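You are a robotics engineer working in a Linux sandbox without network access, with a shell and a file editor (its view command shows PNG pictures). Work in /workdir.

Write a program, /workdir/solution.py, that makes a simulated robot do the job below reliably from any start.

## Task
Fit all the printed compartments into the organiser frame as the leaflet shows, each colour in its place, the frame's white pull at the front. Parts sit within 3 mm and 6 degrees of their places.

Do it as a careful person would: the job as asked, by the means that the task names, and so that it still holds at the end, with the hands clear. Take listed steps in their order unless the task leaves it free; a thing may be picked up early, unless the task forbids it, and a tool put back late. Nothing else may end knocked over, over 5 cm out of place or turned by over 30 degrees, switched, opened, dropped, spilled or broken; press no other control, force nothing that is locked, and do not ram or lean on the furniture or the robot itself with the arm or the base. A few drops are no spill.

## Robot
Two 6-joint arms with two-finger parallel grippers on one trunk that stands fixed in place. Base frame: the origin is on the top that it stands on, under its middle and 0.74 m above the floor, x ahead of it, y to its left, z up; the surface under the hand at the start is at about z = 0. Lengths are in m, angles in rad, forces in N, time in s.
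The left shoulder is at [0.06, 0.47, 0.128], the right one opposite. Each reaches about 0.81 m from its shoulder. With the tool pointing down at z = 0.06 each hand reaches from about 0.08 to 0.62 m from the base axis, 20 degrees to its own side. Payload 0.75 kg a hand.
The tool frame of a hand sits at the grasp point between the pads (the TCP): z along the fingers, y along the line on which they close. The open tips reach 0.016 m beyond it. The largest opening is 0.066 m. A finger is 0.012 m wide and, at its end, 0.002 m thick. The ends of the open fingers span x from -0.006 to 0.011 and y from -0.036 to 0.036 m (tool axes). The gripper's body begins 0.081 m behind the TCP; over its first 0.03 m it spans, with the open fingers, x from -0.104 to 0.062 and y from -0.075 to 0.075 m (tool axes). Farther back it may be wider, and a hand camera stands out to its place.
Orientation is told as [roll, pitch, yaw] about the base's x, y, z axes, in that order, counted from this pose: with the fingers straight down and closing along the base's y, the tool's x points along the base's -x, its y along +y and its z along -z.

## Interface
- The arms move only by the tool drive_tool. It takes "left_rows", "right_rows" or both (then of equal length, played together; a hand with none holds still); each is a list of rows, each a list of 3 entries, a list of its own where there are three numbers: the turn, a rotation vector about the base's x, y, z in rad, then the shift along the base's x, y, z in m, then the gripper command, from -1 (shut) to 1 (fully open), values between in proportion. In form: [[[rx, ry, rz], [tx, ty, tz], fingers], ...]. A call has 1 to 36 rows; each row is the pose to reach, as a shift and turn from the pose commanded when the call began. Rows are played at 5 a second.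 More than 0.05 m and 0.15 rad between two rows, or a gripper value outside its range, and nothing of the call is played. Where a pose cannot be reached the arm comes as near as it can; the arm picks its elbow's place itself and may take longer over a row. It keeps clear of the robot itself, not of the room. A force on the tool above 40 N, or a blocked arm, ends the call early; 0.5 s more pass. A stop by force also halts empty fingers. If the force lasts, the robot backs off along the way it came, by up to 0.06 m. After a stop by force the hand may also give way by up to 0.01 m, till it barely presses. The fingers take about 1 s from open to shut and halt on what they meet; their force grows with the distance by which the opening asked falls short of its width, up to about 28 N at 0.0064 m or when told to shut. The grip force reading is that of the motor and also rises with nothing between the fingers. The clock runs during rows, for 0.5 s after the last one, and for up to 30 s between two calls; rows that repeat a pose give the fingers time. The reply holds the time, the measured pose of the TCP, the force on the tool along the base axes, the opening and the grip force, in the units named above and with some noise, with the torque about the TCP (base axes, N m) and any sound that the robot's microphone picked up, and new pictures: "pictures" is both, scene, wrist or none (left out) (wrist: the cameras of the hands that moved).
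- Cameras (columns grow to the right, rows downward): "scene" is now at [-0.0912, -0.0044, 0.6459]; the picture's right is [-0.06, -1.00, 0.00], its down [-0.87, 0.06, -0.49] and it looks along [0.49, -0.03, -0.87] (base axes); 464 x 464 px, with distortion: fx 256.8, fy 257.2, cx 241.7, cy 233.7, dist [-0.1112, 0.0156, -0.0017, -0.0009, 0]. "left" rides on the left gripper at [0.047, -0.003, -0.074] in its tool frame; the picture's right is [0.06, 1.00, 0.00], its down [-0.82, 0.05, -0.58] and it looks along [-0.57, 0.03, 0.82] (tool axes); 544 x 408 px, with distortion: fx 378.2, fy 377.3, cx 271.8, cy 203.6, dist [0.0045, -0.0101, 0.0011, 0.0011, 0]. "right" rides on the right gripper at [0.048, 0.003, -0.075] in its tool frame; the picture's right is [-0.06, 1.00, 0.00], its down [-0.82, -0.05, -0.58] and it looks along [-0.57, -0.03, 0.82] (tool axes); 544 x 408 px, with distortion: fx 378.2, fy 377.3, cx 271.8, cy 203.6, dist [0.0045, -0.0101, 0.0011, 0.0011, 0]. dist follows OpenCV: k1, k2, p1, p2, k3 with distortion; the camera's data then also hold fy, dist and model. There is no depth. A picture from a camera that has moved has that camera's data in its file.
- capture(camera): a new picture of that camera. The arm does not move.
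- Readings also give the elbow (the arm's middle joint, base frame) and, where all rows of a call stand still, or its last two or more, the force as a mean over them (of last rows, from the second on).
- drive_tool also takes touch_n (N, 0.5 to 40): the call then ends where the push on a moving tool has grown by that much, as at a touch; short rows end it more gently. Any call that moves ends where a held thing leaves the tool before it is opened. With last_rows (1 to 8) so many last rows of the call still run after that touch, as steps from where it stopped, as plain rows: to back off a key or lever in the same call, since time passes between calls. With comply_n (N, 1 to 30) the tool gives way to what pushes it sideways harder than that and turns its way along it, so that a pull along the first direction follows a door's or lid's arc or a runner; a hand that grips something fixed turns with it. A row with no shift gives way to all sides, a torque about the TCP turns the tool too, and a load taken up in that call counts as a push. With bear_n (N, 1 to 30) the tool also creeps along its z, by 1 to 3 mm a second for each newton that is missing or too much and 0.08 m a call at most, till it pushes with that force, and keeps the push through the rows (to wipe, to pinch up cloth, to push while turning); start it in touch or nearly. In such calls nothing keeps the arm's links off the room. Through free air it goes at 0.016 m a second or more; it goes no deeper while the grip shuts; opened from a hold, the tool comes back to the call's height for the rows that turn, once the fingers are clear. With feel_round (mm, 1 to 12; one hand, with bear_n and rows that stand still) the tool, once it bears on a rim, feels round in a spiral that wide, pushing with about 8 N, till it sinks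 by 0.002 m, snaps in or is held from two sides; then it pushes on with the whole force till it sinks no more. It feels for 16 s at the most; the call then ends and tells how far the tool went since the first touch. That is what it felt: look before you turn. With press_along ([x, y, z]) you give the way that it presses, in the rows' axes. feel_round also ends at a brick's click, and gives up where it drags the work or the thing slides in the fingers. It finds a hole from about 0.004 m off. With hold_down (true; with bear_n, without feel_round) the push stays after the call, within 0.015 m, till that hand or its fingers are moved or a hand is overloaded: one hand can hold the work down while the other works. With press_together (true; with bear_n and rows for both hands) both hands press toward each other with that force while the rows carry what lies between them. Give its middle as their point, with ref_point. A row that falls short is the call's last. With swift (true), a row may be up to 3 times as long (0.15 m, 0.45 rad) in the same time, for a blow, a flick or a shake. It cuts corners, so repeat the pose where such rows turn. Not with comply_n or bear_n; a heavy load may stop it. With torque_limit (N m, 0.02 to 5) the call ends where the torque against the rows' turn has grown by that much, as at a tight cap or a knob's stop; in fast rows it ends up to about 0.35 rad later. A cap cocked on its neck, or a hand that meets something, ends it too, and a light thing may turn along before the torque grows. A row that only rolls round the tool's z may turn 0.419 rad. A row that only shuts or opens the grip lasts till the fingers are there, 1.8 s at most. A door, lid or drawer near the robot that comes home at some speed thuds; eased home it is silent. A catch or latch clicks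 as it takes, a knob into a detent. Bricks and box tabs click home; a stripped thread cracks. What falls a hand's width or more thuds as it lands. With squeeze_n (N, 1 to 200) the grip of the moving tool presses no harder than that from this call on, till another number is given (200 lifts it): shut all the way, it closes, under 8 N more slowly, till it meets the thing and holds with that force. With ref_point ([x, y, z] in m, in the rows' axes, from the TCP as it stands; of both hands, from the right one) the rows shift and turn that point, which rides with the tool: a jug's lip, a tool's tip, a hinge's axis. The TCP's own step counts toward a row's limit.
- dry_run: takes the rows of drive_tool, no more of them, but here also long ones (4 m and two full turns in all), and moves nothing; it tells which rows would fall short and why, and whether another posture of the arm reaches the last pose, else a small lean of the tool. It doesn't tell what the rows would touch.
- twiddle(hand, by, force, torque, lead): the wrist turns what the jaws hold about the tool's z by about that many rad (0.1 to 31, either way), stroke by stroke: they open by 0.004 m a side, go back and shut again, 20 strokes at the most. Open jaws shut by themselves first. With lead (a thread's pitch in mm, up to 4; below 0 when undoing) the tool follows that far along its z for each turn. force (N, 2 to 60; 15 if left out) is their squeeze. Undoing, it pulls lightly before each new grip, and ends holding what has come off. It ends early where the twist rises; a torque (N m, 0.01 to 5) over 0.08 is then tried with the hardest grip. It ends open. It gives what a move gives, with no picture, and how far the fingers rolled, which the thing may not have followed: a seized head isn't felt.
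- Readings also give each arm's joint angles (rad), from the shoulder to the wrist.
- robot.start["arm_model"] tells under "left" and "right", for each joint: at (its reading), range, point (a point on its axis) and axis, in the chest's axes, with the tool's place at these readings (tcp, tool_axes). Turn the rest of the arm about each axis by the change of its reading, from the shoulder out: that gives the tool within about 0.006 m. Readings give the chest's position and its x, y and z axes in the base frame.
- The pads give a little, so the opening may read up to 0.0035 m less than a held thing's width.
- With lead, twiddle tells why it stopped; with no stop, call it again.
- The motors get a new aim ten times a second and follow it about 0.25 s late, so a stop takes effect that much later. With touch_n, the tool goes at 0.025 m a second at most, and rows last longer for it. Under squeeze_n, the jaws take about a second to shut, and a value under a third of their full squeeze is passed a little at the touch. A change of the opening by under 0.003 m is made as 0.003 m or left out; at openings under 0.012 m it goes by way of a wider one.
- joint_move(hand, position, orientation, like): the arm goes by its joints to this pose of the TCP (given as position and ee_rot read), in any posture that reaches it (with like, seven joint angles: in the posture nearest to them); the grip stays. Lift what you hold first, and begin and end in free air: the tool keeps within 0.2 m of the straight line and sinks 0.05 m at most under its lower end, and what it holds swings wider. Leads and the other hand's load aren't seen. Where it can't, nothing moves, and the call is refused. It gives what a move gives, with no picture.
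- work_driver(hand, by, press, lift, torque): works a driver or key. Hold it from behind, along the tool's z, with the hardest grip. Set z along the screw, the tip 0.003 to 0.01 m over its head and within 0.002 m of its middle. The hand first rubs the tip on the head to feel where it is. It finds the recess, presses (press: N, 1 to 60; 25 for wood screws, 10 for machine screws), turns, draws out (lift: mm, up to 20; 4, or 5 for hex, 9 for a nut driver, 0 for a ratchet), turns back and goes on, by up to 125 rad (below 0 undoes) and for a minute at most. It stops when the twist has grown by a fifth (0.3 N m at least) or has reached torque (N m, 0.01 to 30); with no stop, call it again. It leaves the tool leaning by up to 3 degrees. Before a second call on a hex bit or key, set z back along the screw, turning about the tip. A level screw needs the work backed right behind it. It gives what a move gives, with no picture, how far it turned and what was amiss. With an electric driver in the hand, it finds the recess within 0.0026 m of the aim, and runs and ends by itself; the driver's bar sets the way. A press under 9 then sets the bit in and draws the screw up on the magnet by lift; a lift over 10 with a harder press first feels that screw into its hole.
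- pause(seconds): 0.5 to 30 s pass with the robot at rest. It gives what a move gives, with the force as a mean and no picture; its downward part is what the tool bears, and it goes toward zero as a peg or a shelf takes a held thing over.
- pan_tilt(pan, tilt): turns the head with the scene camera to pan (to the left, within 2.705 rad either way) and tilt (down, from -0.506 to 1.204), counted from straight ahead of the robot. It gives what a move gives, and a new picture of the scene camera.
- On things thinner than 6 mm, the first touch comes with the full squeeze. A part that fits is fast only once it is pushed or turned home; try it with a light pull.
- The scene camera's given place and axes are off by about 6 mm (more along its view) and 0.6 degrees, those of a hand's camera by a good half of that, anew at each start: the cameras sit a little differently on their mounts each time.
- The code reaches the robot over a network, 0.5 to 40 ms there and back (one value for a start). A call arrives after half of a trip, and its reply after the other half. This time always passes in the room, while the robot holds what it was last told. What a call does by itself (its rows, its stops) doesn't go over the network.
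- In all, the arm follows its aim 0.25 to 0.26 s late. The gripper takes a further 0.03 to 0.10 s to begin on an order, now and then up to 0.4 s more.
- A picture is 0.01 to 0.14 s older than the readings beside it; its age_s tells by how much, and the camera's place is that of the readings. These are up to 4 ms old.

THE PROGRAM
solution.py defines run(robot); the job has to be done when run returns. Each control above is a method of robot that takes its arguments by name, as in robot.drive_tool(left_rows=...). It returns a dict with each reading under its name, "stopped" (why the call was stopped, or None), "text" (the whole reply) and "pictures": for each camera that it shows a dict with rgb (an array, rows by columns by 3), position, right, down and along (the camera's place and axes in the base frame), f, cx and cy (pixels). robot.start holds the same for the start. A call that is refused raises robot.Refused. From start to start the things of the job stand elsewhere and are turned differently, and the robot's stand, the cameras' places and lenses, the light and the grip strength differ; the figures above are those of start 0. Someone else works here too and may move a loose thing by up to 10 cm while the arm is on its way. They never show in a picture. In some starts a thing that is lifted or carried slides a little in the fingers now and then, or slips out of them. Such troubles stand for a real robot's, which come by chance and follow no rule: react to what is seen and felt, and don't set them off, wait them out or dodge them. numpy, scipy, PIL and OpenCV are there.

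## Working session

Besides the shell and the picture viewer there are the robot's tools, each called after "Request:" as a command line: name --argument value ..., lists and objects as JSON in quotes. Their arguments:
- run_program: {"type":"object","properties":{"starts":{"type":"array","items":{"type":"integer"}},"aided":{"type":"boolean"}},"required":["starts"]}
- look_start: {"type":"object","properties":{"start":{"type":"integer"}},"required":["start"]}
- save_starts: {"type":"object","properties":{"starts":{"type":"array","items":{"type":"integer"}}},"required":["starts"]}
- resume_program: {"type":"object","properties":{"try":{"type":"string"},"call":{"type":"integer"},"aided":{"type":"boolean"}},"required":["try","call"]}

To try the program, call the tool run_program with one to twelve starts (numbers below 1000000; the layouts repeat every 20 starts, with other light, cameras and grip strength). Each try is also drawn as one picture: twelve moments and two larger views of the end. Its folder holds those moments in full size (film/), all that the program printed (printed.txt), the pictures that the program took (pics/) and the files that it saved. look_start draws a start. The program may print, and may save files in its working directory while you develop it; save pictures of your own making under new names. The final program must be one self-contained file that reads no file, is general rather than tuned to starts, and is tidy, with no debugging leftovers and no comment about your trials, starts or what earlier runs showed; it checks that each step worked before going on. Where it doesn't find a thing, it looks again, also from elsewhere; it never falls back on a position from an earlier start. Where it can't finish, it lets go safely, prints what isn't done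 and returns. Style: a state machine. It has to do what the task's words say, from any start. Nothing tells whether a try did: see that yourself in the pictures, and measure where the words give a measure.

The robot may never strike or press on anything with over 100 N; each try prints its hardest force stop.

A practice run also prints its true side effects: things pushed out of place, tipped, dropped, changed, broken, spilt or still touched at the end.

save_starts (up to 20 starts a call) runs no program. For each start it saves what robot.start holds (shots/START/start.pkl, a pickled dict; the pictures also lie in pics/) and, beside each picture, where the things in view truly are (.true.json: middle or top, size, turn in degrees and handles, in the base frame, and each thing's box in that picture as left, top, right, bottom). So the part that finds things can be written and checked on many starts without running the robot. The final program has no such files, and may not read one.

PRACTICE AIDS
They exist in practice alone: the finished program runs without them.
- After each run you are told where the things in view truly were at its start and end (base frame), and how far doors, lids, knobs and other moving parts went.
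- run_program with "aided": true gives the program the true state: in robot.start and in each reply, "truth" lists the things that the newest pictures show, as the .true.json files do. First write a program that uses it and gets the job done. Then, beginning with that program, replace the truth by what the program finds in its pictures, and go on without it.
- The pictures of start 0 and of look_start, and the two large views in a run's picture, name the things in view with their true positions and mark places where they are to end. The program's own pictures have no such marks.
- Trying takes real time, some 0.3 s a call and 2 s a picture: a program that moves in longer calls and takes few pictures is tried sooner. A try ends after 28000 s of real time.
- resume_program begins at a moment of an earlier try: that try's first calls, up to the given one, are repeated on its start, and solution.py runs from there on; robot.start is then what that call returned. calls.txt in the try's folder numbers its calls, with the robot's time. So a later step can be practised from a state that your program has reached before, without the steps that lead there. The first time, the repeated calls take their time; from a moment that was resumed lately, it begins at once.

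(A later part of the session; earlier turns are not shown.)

```bash
cd /workdir && cat src/c_arm.py src/d_plan.py
```

```text
# -------------------------------------------------------------------------------------- arms

UPPER_ARM = np.array([0.05955, 0, 0.3])
FOREARM = 0.3
WRIST_TO_TCP = 0.1997
FLANGE = turn(1, np.pi / 2)
JOINT_LOW = np.array([-1.335, -1.7, 0.4, -2.9, 0.2, -3.0])
JOINT_HIGH = np.array([1.335, 1.2, 3.0, 2.9, 2.15, 3.0])
JOINT_RESERVE = np.array([0.03, 0.03, 0.15, 0.1, 0.1, 0.17])  # kept free for corrections
MAX_ROWS = 36


class Setback(Exception):
    """A step did not work out; the job goes on from a new survey."""


class Arm:
    """One arm: its kinematics, what the pictures tell of its errors, and its motions."""

    def __init__(self, robot, name):
        self.robot, self.name = robot, name
        self.side = 1 if name == "left" else -1
        self.shoulder = np.array([0.06, 0.47 * self.side, 0.128])
        self.read(robot.start)
        self.restart()
        self.mount = inv(self.reading) @ camera_pose(robot.start["pictures"][name])
        self.calibrated = False
        self.neutral = None
        self.opening = FULL_OPENING
        self.frame = None  # the frame's pose, as this hand last saw it
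        self.offset = np.eye(4)  # from the head camera's view of things to this hand's
        # Kalman filter of the joints' zero errors and of the places of the things seen.
        self.estimate = np.zeros(6)
        self.covariance = np.diag(np.square(np.array([1, 1.5, 1.5, 2, 2, 3]) * DEG))
        self.landmarks = {}

    def links(self, joints):
        """The poses of the elbow, the wrist and the tool."""
        elbow = shift(*self.shoulder) @ turn(2, joints[0]) @ turn(1, joints[1]) @ shift(*UPPER_ARM)
        wrist = elbow @ turn(1, joints[2] - np.pi / 2) @ shift(FOREARM)
        tool = wrist @ turn(0, joints[3]) @ turn(1, joints[4]) @ turn(0, joints[5])
        return elbow, wrist, tool @ shift(WRIST_TO_TCP) @ FLANGE

    def forward(self, joints):
        return self.links(joints)[2]

    def inverse(self, pose):
        """The joints for a pose; beyond the reach, those of the stretched arm."""
        x, y, z = pose[:3, 3] - WRIST_TO_TCP * pose[:3, 2] - self.shoulder
        upper, crank = norm(UPPER_ARM), np.arctan2(UPPER_ARM[0], UPPER_ARM[2])
        span = np.clip(norm((x, y, z)), 0.05, upper + FOREARM - 1e-6)
        swing = np.arctan2(y, x)
        lift = (np.arctan2(np.hypot(x, y), z) - crank
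                - np.arccos((upper ** 2 + span ** 2 - FOREARM ** 2) / (2 * upper * span)))
        bend = (np.pi + crank
                - np.arccos((upper ** 2 + FOREARM ** 2 - span ** 2) / (2 * upper * FOREARM)))
        rest = (turn(2, swing) @ turn(1, lift + bend - np.pi / 2)).T[:3, :3] @ (pose @ FLANGE.T)[:3, :3]
        return np.array([swing, lift, bend, np.arctan2(rest[1, 0], -rest[2, 0]),
                         np.arccos(np.clip(rest[0, 0], -1, 1)), np.arctan2(rest[0, 1], rest[0, 2])])

    @property
    def pose(self):
        """Where the tool truly is, as far as is known."""
        return self.forward(self.joints + self.estimate[:6])

    def solve(self, pose):
        """The joint readings that bring the tool to a pose."""
        return self.inverse(pose) - self.estimate[:6]

    def reaches(self, *poses, reserve=True):
        joints = np.array([self.solve(pose) for pose in poses])
        if reserve:
            low, high = JOINT_LOW + JOINT_RESERVE, JOINT_HIGH - JOINT_RESERVE
        else:
            low = np.minimum(JOINT_LOW, self.joints - 0.005)
            high = np.maximum(JOINT_HIGH, self.joints + 0.005)
        return bool(((joints > low) & (joints < high)).all())

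    def learn(self, picture, thing, seen, level):
        """Improves the joints' zero errors by the sight of a thing that stands at that level.

        Returns the thing's pose by the new errors; the picture's pose follows them, too.
        """
        relative = inv(self.pose) @ seen
        if thing not in self.landmarks:
            self.landmarks[thing] = len(self.estimate)
            self.estimate = np.r_[self.estimate, flat(seen)]
            self.covariance = np.pad(self.covariance, (0, 3))
            self.covariance[-3:, -3:] = np.eye(3)
        place = self.landmarks[thing] + np.arange(3)

        def miss(state):
            sight = self.forward(self.joints + state[:6]) @ relative
            return to_twist(inv(planar(*state[place], level)) @ sight)

        for moved in (False, True):
            if moved:
                self.estimate[place] = flat(seen)
                self.covariance[place] = self.covariance[:, place] = 0
                self.covariance[place, place] = 1
            error = miss(self.estimate)
            slopes = np.zeros((6, len(self.estimate)))
            for k in np.r_[:6, place]:
                slopes[:, k] = (miss(self.estimate + 1e-5 * np.eye(slopes.shape[1])[k]) - error) / 1e-5
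            spread = inv(slopes @ self.covariance @ slopes.T + np.diag(sigmas(0.4, 1.3) ** 2))
            if error @ spread @ error < 25:
                gain = self.covariance @ slopes.T @ spread
                self.estimate -= gain @ error
                self.covariance -= gain @ slopes @ self.covariance
                break
        picture.pose = self.pose @ self.mount
        return self.pose @ relative

    def read(self, reply):
        self.reading = shift(*reply[self.name + "_position"])
        self.reading[:3, :3] = Rotation.from_euler("xyz", reply[self.name + "_ee_rot"]).as_matrix()
        self.reading = self.reading @ DOWN
        self.joints = self.inverse(self.reading)
        self.width = reply[self.name + "_width"]

    def restart(self):
        """Takes the present pose as the commanded one."""
        self.command = self.reading
        self.aim = self.joints  # the command without its lead against friction
        self.lead = np.zeros(6)  # from -1 to 1: the way that each joint went last
        self.trail = np.zeros(3), np.eye(4)  # how far the tool rests off its aim

    def between(self, start, end, count):
        """Joints along a way on which the wrist goes straight and a held thing stays level."""
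        a, b = (self.forward(joints) @ shift(z=-WRIST_TO_TCP) for joints in (start, end))
        yaw = (end - start) @ (1, 0, 0, 0, 0, -1)
        rest = to_twist(turn(2, -yaw) @ b @ inv(a)) * (1, 1, 1, 0, 0, 0)
        for share in np.arange(1, count + 1) / count:
            pose = turn(2, share * yaw) @ from_twist(share * rest) @ a
            pose[:3, 3] = a[:3, 3] + share * (b - a)[:3, 3]
            pose[2, 3] += WRIST_TO_TCP * (a[2, 2] + share * (b - a)[2, 2] - pose[2, 2])
            joints = self.inverse(pose @ shift(z=WRIST_TO_TCP))
            roll = start[5] + share * (end - start)[5]
            joints[5] = np.clip(roll + wrap(joints[5] - roll), JOINT_LOW[5], JOINT_HIGH[5])
            yield joints

    def commands(self, pose, stride):
        """The commands that lead to a pose. Each joint is led by the width of its friction."""
        goal = shift(*-self.trail[0]) @ self.forward(self.solve(pose)) @ inv(self.trail[1])
        start, end = self.aim, self.inverse(goal)
        change = to_twist(inv(self.forward(start)) @ goal)
        rolled = abs((end - start) @ (1, 0, 0, 0, 0, -1))
        count = int(max(norm(change[3:]) / stride, max(norm(change[:3]), rolled) / 0.11)) + 1
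        for joints in self.between(start, end, count):
            self.lead = np.clip(self.lead + (joints - self.aim) / 0.002, -1, 1)
            self.aim = joints
            radius = norm(self.forward(joints)[:2, 3] - self.shoulder[:2])
            friction = np.array([3, 5.5 + 16 * radius, 7.5, 3, 5, 3]) * 1e-3
            yield self.forward(joints + friction * self.lead)

    def play(self, commands, pictures="none"):
        """Sends the commands as rows, in as many calls as it takes."""
        poses = [self.command]
        for command in commands:
            last = poses[-1]
            change = to_twist(inv(last) @ command)
            count = int(max(norm(change[3:]) / 0.047, norm(change[:3]) / 0.14)) + 1
            poses += [last @ from_twist(change * (k + 1) / count) for k in range(count)]
        fingers = 2 * self.opening / FULL_OPENING - 1
        while len(poses) > 1:
            rows = []
            for pose in poses[1:MAX_ROWS + 1]:
                turned = to_twist(pose @ inv(self.command))[:3]
                if norm(turned) > 2.8:
                    break
                rows.append([turned.tolist(), (pose - self.command)[:3, 3].tolist(), fingers])
            poses = poses[len(rows):]
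            reply = self.robot.drive_tool(**{self.name + "_rows": rows},
                                          pictures=pictures if len(poses) == 1 else "none")
            self.command = poses[0]
            self.read(reply)
            if reply["stopped"] or "out of reach" in reply["text"]:
                self.restart()
                raise Setback(f"the {self.name} arm stopped: {reply['stopped'] or 'out of reach'}")
        return reply

    def move(self, *poses, stride=30 * MM, free=True, look=False):
        """Goes through the poses. `free` tells that the hand will touch nothing at the end."""
        if not self.reaches(*poses, reserve=False):
            raise Setback(f"a pose is out of the {self.name} arm's reach")
        commands = [command for pose in poses for command in self.commands(pose, stride)]
        reply = self.play(commands + commands[-1:], "wrist" if look else "none")
        if free:
            aimed = self.forward(self.aim)
            turned = inv(aimed) @ self.reading
            turned[:3, 3] = 0
            self.trail = (self.reading - aimed)[:3, 3], turned
        return self.picture(reply) if look else None

    def ease(self, pose):
        """Comes to a pose always from the same side, so that friction acts alike, and looks."""
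        swing = turn(2, self.solve(pose)[0] + np.pi / 2)[:2, 0]
        before = shift(*5 * MM * swing, 14 * MM) @ pose
        return self.move(before, before, before, pose, stride=8 * MM, look=True)

    def set_fingers(self, opening):
        self.opening = opening
        self.play([self.command] * 2)

    def picture(self, reply=None):
        shot = (reply or self.robot.capture(camera=self.name))["pictures"][self.name]
        if not self.calibrated and self.width > FULL_OPENING - MM:
            self.calibrate(shot)
        finger = finger_points(self.width, (0, 43, 62))
        hidden = [apply(self.pose, finger * (1, side, 1)) for side in (1, -1)]
        return Picture(shot, self.pose @ self.mount, hidden, self.neutral)

    def calibrate(self, shot):
        """Finds the camera's true place on its mount from the outlines of the open fingers."""
        picture, edges = Picture(shot, self.mount, neutral=np.zeros(2)), finger_edges(self.width)
        results = []
        for guess in grid((0, 6, -6), (0, 6, -6), (4, -4)) * MM:
            picture.pose = shift(*guess) @ self.mount
            fit = picture.fit(edges, Boxes(), shift(*picture.pose[:3, 3]), sigmas(0.35, (3, 3, 4)))
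            results.append((fit.support, inv(fit.motion) @ picture.pose))
        support, mount = max(results, key=lambda result: result[0])
        if support > 0.75:
            self.mount, self.calibrated = mount, True

    def outlines(self):
        """Convex point sets that together cover the arm."""
        elbow, wrist, tool = self.links(self.joints)
        ball = 45 * MM * CUBE
        spots = self.shoulder * (1, 1, 0), self.shoulder, elbow[:3, 3], wrist[:3, 3]
        return ([np.vstack([a + ball, b + ball]) for a, b in zip(spots, spots[1:])]
                + [np.vstack([apply(tool, hand_points(self.width)), wrist[:3, 3] + ball])])


# ---------------------------------------------------------------------------------- planning

GRIP_DEPTH = 13 * MM
GRIP_OPENINGS = (66 * MM, 56 * MM)
RELEASE_GAP = 11 * MM
PINCH_OPENING = 24 * MM
PINCH_HEIGHT = 15 * MM
CARRY_LEVEL = 80 * MM  # of the underside of a carried part
LEANS = np.array([0, 8, -8, 16, -16, 24, -24]) * DEG
MAX_SLANT = 52 * DEG  # of the tool, from the vertical
VIEW_SPOTS = np.array([(-10, 45, 0), (-10, -45, 0), (60, 0, 0), (100, 0, 0), (125, 0, 0)]) * MM
FRAME_HOME = np.array([0.28, -0.01, -np.pi / 2])


def fingertips_at(x, y, z, yaw, lean=0.0):
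    """The tool's pose with its fingertips at a point, leaning about the line they close on."""
    return planar(x, y, yaw, z) @ turn(1, lean) @ DOWN @ shift(*-PAD)


def raised(pose, height):
    return shift(z=height) @ pose


def drawn_back(tool, distance):
    return tool @ shift(z=-distance)


def slant(tool):
    return tilt(tool @ DOWN)


def clearance(obstacles, pose, points):
    return obstacles.distance(apply(pose, points)).min()


def resting(part, place, rotation):
    """The pose of a part that is turned so, with its middle over a place and its lowest corner on it."""
    corners = apply(rotation, part.corners)
    return shift(*place - np.r_[corners[:, :2].mean(0), corners[:, 2].min()]) @ rotation


def fallen_poses(part, place):
    """The ways in which a part may lie that has come to rest on something, or on its side."""
    for angle, step, lifts in ((0, 360, (0, 19, 38)), (18, 45, [5]), (38, 45, (0, 20)),
                               (62, 22.5, [0]), (90, 22.5, (0, 15)), (180, 360, [0])):
        axes = np.arange(0, 360 / len(part.symmetries), step)
        for axis, yaw, lift in grid(axes, (0, 90, 180, 270), lifts) * (DEG, DEG, MM):
            rotation = turn(2, yaw + axis) @ turn(0, angle * DEG) @ turn(2, -axis)
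            yield resting(part, place + (0, 0, lift), rotation)


def grip_spots(part):
    """Places and directions in which the fingers span the part's width on flat walls."""
    for yaw in np.arange(4) * np.pi / 2:
        along, across = turn(2, yaw)[:2, :2].T
        spots = {tuple(np.round(cell + offset * along, 4)) for cell in part.cells
                 for offset in np.arange(-3, 4) * 7.5 * MM}
        for spot in map(np.array, sorted(spots)):
            ends = spot - 12 * MM * along, spot + 12 * MM * along
            if all(part.covers(end) and not part.covers(end + PITCH * across)
                   and not part.covers(end - PITCH * across) for end in ends):
                yield np.r_[spot, PART_HEIGHT - GRIP_DEPTH], yaw, abs(spot @ along)


def spanning_grips(part):
    """Grips across one of the part's cells from any side, each with its span and its cost."""
    for cell in part.cells:
        ways = [(turn(0, angle), PART_HEIGHT) for angle in (np.pi / 2, -np.pi / 2)]
        for yaw in np.arange(4) * np.pi / 2:
            if not any(part.covers(cell + side * PITCH * turn(2, yaw)[:2, 1]) for side in (1, -1)):
                ways.append((turn(2, yaw), 2 * PART_HALF))
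        for way, span in ways:
            for lean, offset, aside in grid(np.arange(0, 360, 12), (5, 12), (0, 10, -10)):
                grip = (shift(*cell, PART_HEIGHT / 2) @ way @ turn(1, lean * DEG)
                        @ fingertips_at(aside * MM, 0, offset * MM, 0))
                if part.core.distance(apply(grip, PAD[None]))[0] < -6 * MM:
                    yield grip, span, 0.2 * offset + 0.05 * abs(aside) + 0.05 * norm(cell) / MM


def pinching_grips(part):
    """Grips on one of the part's walls or dividers, each with its span and its cost."""
    for yaw in np.arange(4) * np.pi / 2:
        along, across = turn(2, yaw)[:2, :2].T
        for cell in part.cells:
            for side, offset, lean in grid((1, -1), (0, 7, -7, 13, -13), np.arange(-4, 5) * 14):
                shared = part.covers(cell + side * PITCH * across)
                distance, height = (22.5, 19) if shared else (21, 26)
                spot = cell + (side * distance * across + offset * along) * MM
                grip = fingertips_at(*spot, height * MM, yaw, lean * DEG)
                yield grip, 2.5 * MM, 4 + 0.05 * norm(spot) / MM


def release_height(part_in_slot, grip, obstacles):
    """How far above its seat the part has to be let go, for the fingers to touch nothing."""
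    points = np.vstack([hand_points(2 * PART_HALF), hand_points(2 * PART_HALF + RELEASE_GAP)])
    for height in np.arange(0, 23) * MM:
        if clearance(obstacles, part_in_slot @ shift(z=height) @ grip, points) > 1.2 * MM:
            return height
    return np.inf


def entry_gap(part, pose, neighbours):
    """The least sideways gap between a part and its neighbours, were it lowered from that pose."""
    lower_rim = apply(pose, part.corners[part.corners[:, 2] < MM])
    return neighbours.distance(lower_rim * (1, 1, 0) + (0, 0, FRAME_HEIGHT)).min()


def entry_aim(part, slot, neighbours):
    """The small sideways shift that keeps a part clearest of its neighbours' rims."""
    return max(grid((0, -1.3, 1.3), (0, -1.3, 1.3)) * MM,
               key=lambda aim: min(entry_gap(part, slot @ shift(*aim), neighbours), 2.3 * MM)
               - 0.1 * norm(aim))


def blind_spots(frame, tool):
    """How many of the places that the hand's camera sees past its load lie outside of the frame."""
    spots = apply(inv(frame) @ planar(*flat(tool @ DOWN)), VIEW_SPOTS)
    return (np.abs(spots[:, :2]) > FRAME_HALF).any(1).sum()


class Grasp:
    """A way to take a part: the tool's pose on it, the opening before, and the width it holds.

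    `symmetry` is the part's turn in its slot; without one, the part is only set down elsewhere.
    """

    def __init__(self, cost, arm, grip, opening, span=2 * PART_HALF, symmetry=None):
        self.cost, self.arm, self.grip, self.opening = cost, arm, grip, opening
        self.span, self.symmetry = span, symmetry


def can_lift(arm, tool):
    return slant(tool) < MAX_SLANT and arm.reaches(tool, drawn_back(tool, 50 * MM),
                                                   raised(tool, CARRY_LEVEL - FRAME_FLOOR))


def crowding(part, pose, grip, opening, obstacles):
    """The cost of having little room for the open hand; infinite where there is none."""
    points = hand_points(opening)
    room = clearance(obstacles, pose @ grip, points)
    if room < -2 * MM or clearance(part.walls, grip, points) < 3 * MM:
        return np.inf
    return max(0, 10 - room / MM) ** 2 * 0.05


def plan_grasp(arm, part, pose, frame, around_part, around_slot):
    """The best way for an arm to take a part from its pose to its slot, or None."""
    slot, options = frame @ part.slot, []
    for spot, yaw, imbalance in grip_spots(part):
        for lean in LEANS:
            grip = fingertips_at(*spot, yaw, lean)
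            if not can_lift(arm, pose @ grip):
                continue
            for symmetry in part.symmetries:
                target = slot @ symmetry @ grip
                if arm.reaches(target, raised(target, CARRY_LEVEL - FRAME_FLOOR)):
                    rolls = np.array([arm.solve(pose @ grip)[5], arm.solve(target)[5]])
                    cost = (imbalance / MM * 0.1 + abs(lean) / DEG * 0.1
                            + 0.2 * np.ptp(rolls) + 0.15 * np.abs(rolls).sum()
                            + 0.25 * blind_spots(frame, target))
                    options.append((cost, grip, symmetry))
    best = Grasp(np.inf, arm, None, None)
    for cost, grip, symmetry in sorted(options, key=lambda option: option[0]):
        if cost > best.cost:
            break
        cost += release_height(slot @ symmetry, grip, around_slot) / MM * 0.08
        for opening in GRIP_OPENINGS:
            total = (cost + crowding(part, pose, grip, opening, around_part)
                     + (FULL_OPENING - opening) / MM * 0.05)
            if total < best.cost:
                best = Grasp(total, arm, grip, opening, symmetry=symmetry)
    return best if best.cost < np.inf else None


def plan_rescue(arm, part, pose, obstacles):
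    """The best way to take a part that is tipped or hemmed in, to set it down elsewhere, or None."""
    best = Grasp(np.inf, arm, None, None)
    for grip, span, cost in (*spanning_grips(part), *pinching_grips(part)):
        cost += (slant(grip) * 0.1 + slant(pose @ grip) ** 2 / DEG * 0.003) / DEG
        if cost < best.cost and can_lift(arm, pose @ grip):
            for rank, gap in enumerate((22 * MM, 13 * MM)):
                total = cost + 0.5 * rank + crowding(part, pose, grip, span + gap, obstacles)
                if total < best.cost:
                    best = Grasp(total, arm, grip, span + gap, span)
    return best if best.cost < np.inf else None


def free_places(part, obstacles, boards, near):
    """Level places with room around them for the part, the best first."""
    step = 5 * MM
    xs, ys = np.arange(0.02, 0.62, step), np.arange(-0.64, 0.64, step)
    room = obstacles.distance(grid(xs, ys, [20 * MM]))
    tall = Boxes((pose, half + (0, 0, 1)) for pose, half in boards.items)
    to_edge = np.abs(tall.distance(grid(xs, ys, [0])))
    room = np.minimum(room, to_edge + 20 * MM).reshape(len(xs), len(ys))
    places = grid(np.arange(0.14, 0.5, 0.02), np.arange(-0.52, 0.53, 0.02),
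                  np.arange(0, 360 / len(part.symmetries), 30) * DEG)
    outline = (part.cells[:, None] + grid((-1, 0, 1), (-1, 0, 1)) * PART_HALF).reshape(-1, 2)
    costs = []
    for place in places:
        cells = (outline @ planar(*place)[:2, :2].T + place[:2] - (xs[0], ys[0])) / step
        gap = room[tuple(np.round(cells).astype(int).T)].min() / MM
        costs.append(max(0, 50 - gap) ** 2 * 0.01 + norm(place[:2] - near) / MM * 0.01)
    return places[np.argsort(costs)[:np.sum(np.array(costs) < 16)]]


def plan_set_down(arm, part, held, place, obstacles):
    """The tool's pose that stands the held part at a place, as upright as can be, or None.

    From a tilt of up to 45 degrees, the part settles on its feet by itself.
    """
    grip, points = inv(held), hand_points(FULL_OPENING)
    axis = np.cross(grip[:3, 2], (0, 0, -1)) + (1e-9, 0, 0)
    least = max(0, slant(grip) - MAX_SLANT + 2 * DEG)
    for angle in np.arange(least, max(least, 32 * DEG) + DEG, 14 * DEG):
        for symmetry in part.symmetries:
            tipped = from_twist(np.r_[angle * axis / norm(axis), 0, 0, 0])
            tool = resting(part, place[:3, 3], turn(2, flat(place)[2]) @ symmetry @ tipped) @ grip
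            if can_lift(arm, tool) and clearance(obstacles, tool, points) > 8 * MM:
                return tool
    return None


def viewpoint(arm, target, distance, yaw, obstacles):
    """A pose from which the hand's camera has the target in mid-picture, near a wanted yaw."""
    points = hand_points(FULL_OPENING)
    choices = grid(np.arange(-6, 6) * 30, (0, 12, 24, -12, 35), (1, 0.8)) * (DEG, DEG, 1)
    for swing, lean, share in sorted(choices, key=lambda c: abs(c[0]) + 2 * abs(c[1]) - 4 * c[2]):
        pose = planar(*target[:2], yaw + swing, target[2]) @ turn(1, lean) @ DOWN
        pose = pose @ shift(*share * distance * np.array([0.52, 0, -0.85])) @ shift(-0.048, 0, 0.075)
        if (arm.reaches(pose) and pose[2, 3] > CARRY_LEVEL + 15 * MM
                and clearance(obstacles, pose, points) > 25 * MM):
            return pose
    raise Setback(f"the {arm.name} hand finds no place to look from")


def plan_slide(frame, obstacles):
    """Poses along which the frame slides between the obstacles to its home, pull to the front."""
    step = 5 * MM
    xs, ys = np.arange(-0.1, 0.75, step), np.arange(-0.45, 0.45, step)
    floor = grid(xs, ys, [4 * MM])
    room = np.minimum(obstacles.distance(floor), norm(floor[:, :2], axis=1) - POLE_FOOT)
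    room = room.reshape(len(xs), len(ys)).astype(np.float32)
    x, y, yaw = flat(frame.pose)
    sweep = wrap(FRAME_HOME[2] - yaw)
    yaws = yaw + sweep * np.r_[np.zeros(20), np.linspace(0, 1, int(abs(sweep) / 0.06) + 2),
                               np.ones(12)]
    outline = cv2.convexHull(np.float32(np.vstack((frame.body + frame.pull).corners())[:, :2]))[:, 0]
    moves = grid(range(-2, 3), range(-2, 3))
    total = np.full(room.shape, np.inf)
    total[round((x - xs[0]) / step), round((y - ys[0]) / step)] = 0
    origins = []
    for angle in yaws:
        footprint = np.zeros((71, 71), np.uint8)
        corners = (outline @ turn(2, angle)[:2, :2].T)[:, ::-1] / step + 35
        cv2.fillConvexPoly(footprint, np.round(corners * 16).astype(np.int32), 1, shift=4)
        squeeze = np.maximum(15 - cv2.erode(room, footprint) / MM, 0) ** 2 * 0.02
        arrivals = np.array([np.roll(total, move, (0, 1)) + 0.1 * norm(move) ** 2 for move in moves])
        origins.append(arrivals.argmin(0))
        total = arrivals.min(0) + squeeze
    astray = np.hypot(xs[:, None] - FRAME_HOME[0], ys - FRAME_HOME[1]) / MM
    cell = np.array(np.unravel_index(np.argmin(total + 0.3 * astray), room.shape))
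    way = []
    for angle, origin in zip(yaws[::-1], origins[::-1]):
        place = xs[cell[0]], ys[cell[1]], angle
        if not way or place != way[-1]:
            way.append(place)
        cell = cell - moves[origin[tuple(cell)]]
    return [planar(*place) for place in way[::-1]]


def frame_pinches():
    """Poses of the tool on the frame's wall, beside each cell of the border."""
    for k in range(4):
        a, b = np.roll(FRAME_HALF, k)
        for along in np.arange(-b + 28 * MM, b - 27 * MM, PITCH / 2):
            for yaw in (np.pi / 2, -np.pi / 2):
                for lean in LEANS[:5]:
                    grip = fingertips_at(a - 2.5 * MM, along, PINCH_HEIGHT, yaw, lean)
                    yield turn(2, k * np.pi / 2) @ grip, abs(along) / MM * 0.01 + abs(lean) / DEG * 0.05


def plan_pinch(arms, way, contents, surroundings):
    """The arm and the grip that take the frame farthest along a way, and how many poses far."""
    open_hand, shut_hand = hand_points(PINCH_OPENING), hand_points(5 * MM)
    best = np.inf, None, None, 0
    for grip, cost in frame_pinches():
        if (clearance(contents, grip, open_hand) < 4 * MM
                or clearance(surroundings, way[0] @ grip, open_hand) < 8 * MM):
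            continue
        for arm in arms:
            count, roll = 0, arm.solve(way[0] @ grip)[5]
            for pose in (place @ grip for place in way):
                last_roll, roll = roll, arm.solve(pose)[5]
                if (not arm.reaches(pose, raised(pose, 70 * MM)) or abs(roll - last_roll) > 1
                        or clearance(surroundings, pose, shut_hand) < 8 * MM):
                    break
                count += 1
            total = cost + len(way) - count + 0.1 * abs(roll)
            if count > 1 and total < best[0]:
                best = total, arm, grip, count
    return best[1:]
```

```bash
cd /workdir && cat src/e_scene.py
```

```text
# ------------------------------------------------------------------------------------- scene

WORK_MIDDLE = np.array([0.35, 0.0, 0.02])
WORK_RADIUS = 0.62


class Scene:
    """What is known of the things on the table, in the head camera's view of them."""

    def __init__(self):
        self.frame = Frame()
        self.parts = [Part(letter, colour) for letter, colour in STEPS]
        self.leaflet = None
        self.ends = None  # the y of the table's right and left end
        self.boards = {}
        self.neutral = None

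    def seated(self):
        return [part for part in self.parts if part.seated]

    def loose(self):
        return [part for part in self.parts if not part.seated]

    def contents(self):
        """The seated parts, in the frame's axes."""
        return sum((part.body.at(part.slot) for part in self.seated()), Boxes())

    def tray(self):
        """The frame's walls and floor with the seated parts, in the frame's axes."""
        return self.frame.walls + self.contents()

    def fixtures(self):
        """What the hands have to keep clear of, besides the things of the job."""
        right, left = self.ends / MM
        return (self.leaflet + POLE + ARM_FEET + box((-200, left, 0), (1000, 2000, 1000))
                + box((-200, -2000, 0), (1000, right, 1000)))

    def board_boxes(self):
        return sum((BOARD.at(pose) for pose in self.boards.values()), Boxes())

    def others(self, but=None):
        """The loose parts whose places are known."""
        return [part for part in self.loose() if part is not but and part.pose is not None]

    def obstacles(self, but=None):
        """All that stands up from the table and the boards and is not of the frame."""
        return sum((part.body.at(part.pose) for part in self.others(but)), self.fixtures())

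    def surroundings(self, but=None):
        return self.obstacles(but) + self.board_boxes()

    def level_at(self, place):
        """The height of the surface at a place."""
        floors = self.board_boxes() + self.frame.body.at(self.frame.pose)
        on_table = len(self.boards) == 2 and floors.distance(np.r_[place[:2], MM][None])[0] > 0
        return 0.0 if on_table else BOARD_HEIGHT

    def frame_model(self, pose):
        """The edges and the solids of the frame and all that is seated in it."""
        seated = self.seated()
        edges = np.vstack([self.frame.edges] + [edges_at(p.slot, p.edges) for p in seated])
        solids = sum((p.walls.at(p.slot) for p in seated), self.frame.walls)
        return edges_at(pose, edges), solids.at(pose)

    @staticmethod
    def frame_likeness(picture):
        return np.where(picture.hues == HUE["wood"], -1, 1).astype(np.float32)

    def part_likeness(self, picture, part, frame):
        """How much each pixel looks like a part, leaving out what is alike in the frame."""
        same = sum((p.body.at(p.slot) for p in self.seated() if p.hue == part.hue), Boxes())
        other = sum((p.core.at(p.slot) for p in self.seated() if p.hue != part.hue), Boxes())
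        alike = picture.covered(same.at(frame))
        if part.hue == HUE["neutral"]:
            alike |= picture.covered(self.frame.halo.at(frame)) & ~picture.covered(other.at(frame))
        score = picture.likeness(part.colour)
        return np.where(alike, np.minimum(score, 0), score)

    def frame_agrees(self, picture, pose, blockers):
        """Whether the frame's outline is where the pose has it, and not a cell farther on."""
        eye = picture.pose[:3, 3]
        bare = np.float32(picture.hues == HUE["wood"])
        dark = np.float32((picture.hues == HUE["neutral"]) & (picture.light < -0.7))
        outer = blockers + (self.frame.body + self.contents()).at(pose) + self.surroundings()
        for k in range(4):
            a, b = np.roll(FRAME_HALF, k)
            along = np.linspace(-b, b, 40) * 0.9
            side = pose @ turn(2, k * np.pi / 2)
            within = apply(side, grid(a - np.arange(10, 35, 5) * MM, along, [FRAME_FLOOR]))
            beyond = apply(side, grid(a + np.arange(10, 40, 5) * MM, along, [12 * MM]))
            for wrong, points, solids in ((bare, within, blockers), (dark, beyond, outer)):
                share, count = picture.mean(wrong, points[~solids.hide(points, eye)])
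                if count > 10 and share > 0.5:
                    return False
        return True

    def find_fixtures(self, picture):
        """Finds the leaflet's lower edge, with wood before and beside it, and the table's ends."""
        step = 4 * MM
        middle = np.array([0.57, 0, 0])
        view, axis = picture.top_view(self.frame_likeness(picture), middle, 0.8, step)
        half = round(LEAFLET_HALF / step)
        template = -np.ones((2 * half + 17, 17), np.float32)
        template[8:-8, 8:] = 1
        response = cv2.filter2D(view, -1, template)
        response[:, np.abs(axis) > 0.12] = response[np.abs(axis) > 0.22] = -np.inf
        self.leaflet = LEAFLET.at(shift(*middle[:2] + axis[list(cv2.minMaxLoc(response)[3])]))
        off_table = axis[view[:, (axis > -0.37) & (axis < 0.05)].mean(1) > 0.1]
        self.ends = np.array([off_table[off_table < -0.5].max(initial=-0.8),
                              off_table[off_table > 0.5].min(initial=0.8)])

    def find_frame(self, picture):
        """Finds the frame, with its pull told by the white. Tells whether it did."""
        score = self.frame_likeness(picture)
        body = self.frame.body + self.contents()
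        dark = np.where(picture.light < -0.6, score, -1)
        found = [picture.search(score, body, shift(*seed), 0.1, np.pi / 2)
                 for seed in picture.peaks(dark, WORK_MIDDLE, 0.22, 0.15, 2)]
        pose, match = max(found, key=lambda pair: pair[1], default=(None, 0))
        if match < 0.55:
            return False
        choices = pose, pose @ turn(2, np.pi)
        if self.seated():
            pose = max(choices, key=lambda choice: choice[:3, 0] @ self.frame.pose[:3, 0])
        else:
            white = np.float32(np.where(picture.hues == HUE["wood"], 0.3, 1) * np.exp(picture.light))
            lines = [grid(np.arange(-25, 26, 5), [y], [22]) * MM for y in range(-110, -97, 3)]
            pulls = [max(picture.mean(white, apply(choice, line))[0] for line in lines)
                     for choice in choices]
            if max(pulls) < 1.25 * min(pulls):
                return False
            pose = choices[np.argmax(pulls)]
        fit = picture.fit(*self.frame_model(pose), pose, sigmas((0, 0, 1.5), (5, 5, 0)))
        self.frame.pose = fit.motion @ pose
        return True

    def find_parts(self, picture, wanted):
        """Finds the wanted ones among the loose parts. Returns those that it did not find."""
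        missing = []
        for part in sorted(self.loose(), key=lambda p: (p in wanted, p.hue == HUE["neutral"])):
            if part in wanted:
                score = self.part_likeness(picture, part, self.frame.pose)
                found = [picture.search(score, part.core, shift(*seed, self.level_at(seed)), 0.04,
                                        np.pi / len(part.symmetries))
                         for seed in picture.peaks(score, WORK_MIDDLE, WORK_RADIUS, PITCH, 4)]
                pose, match = max(found, key=lambda pair: pair[1], default=(None, 0))
                if match < 0.35:
                    missing.append(part)
                    continue
                part.pose = pose
            if part.pose is not None:
                for points in part.body.at(part.pose).corners():
                    picture.mask(points, 0)
        twins = [part for part in wanted if part.colour == "yellow" and part not in missing]
        if len(twins) == 2 and twins[0].pose[1, 3] < twins[1].pose[1, 3]:
            twins[0].pose, twins[1].pose = twins[1].pose, twins[0].pose
        return missing

    def find_boards(self, picture):
        """Finds each board as the even, pale patch of wood that lies around its parts."""
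        wood = (picture.hues == HUE["wood"]) & (picture.clear > 0)
        redness = picture.chroma[..., 0]
        for side in {1, -1} - set(self.boards):
            places = [part.pose[:3, 3] for part in self.others() if side * part.pose[1, 3] > 0.05]
            if len(places) < 3:
                continue
            middle = np.median(places, 0)
            patch = wood & (picture.silhouette(middle + 0.08 * CUBE * (1, 1, 0)) > 0)
            even = np.clip((np.median(redness[patch]) + 0.04 - redness) / 0.03, -1, 1)
            whole = Picture(picture.shot, picture.pose, neutral=picture.neutral)
            pose, _ = whole.search(np.float32(np.where(wood, even, 0.5)), BOARD, shift(*middle[:2]),
                                   0.07, 0.3)
            fit = picture.fit(edges_at(pose, BOARD_EDGES), Boxes(), pose,
                              sigmas((0, 0, 3), (12, 12, 0)))
            self.boards[side] = fit.motion @ pose if fit.good(0.35) else pose

    def update(self, picture, wanted):
        """Takes in a picture of the head camera. Returns the wanted things that it lacks."""
        self.neutral = picture.neutral
        if self.leaflet is None:
            self.find_fixtures(picture)
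        for points in (self.leaflet + ARM_FEET).corners():
            picture.mask(points, 0)
        sides = np.clip(self.ends + (0.05, -0.05), -WORK_RADIUS, WORK_RADIUS)
        picture.keep(grid(np.linspace(0.07, 0.62, 5), np.linspace(*sides, 9), (0, 0.04)))
        if self.frame in wanted and not self.find_frame(picture):
            return wanted
        missing = self.find_parts(picture, [thing for thing in wanted if thing is not self.frame])
        self.find_boards(picture)
        return missing
```

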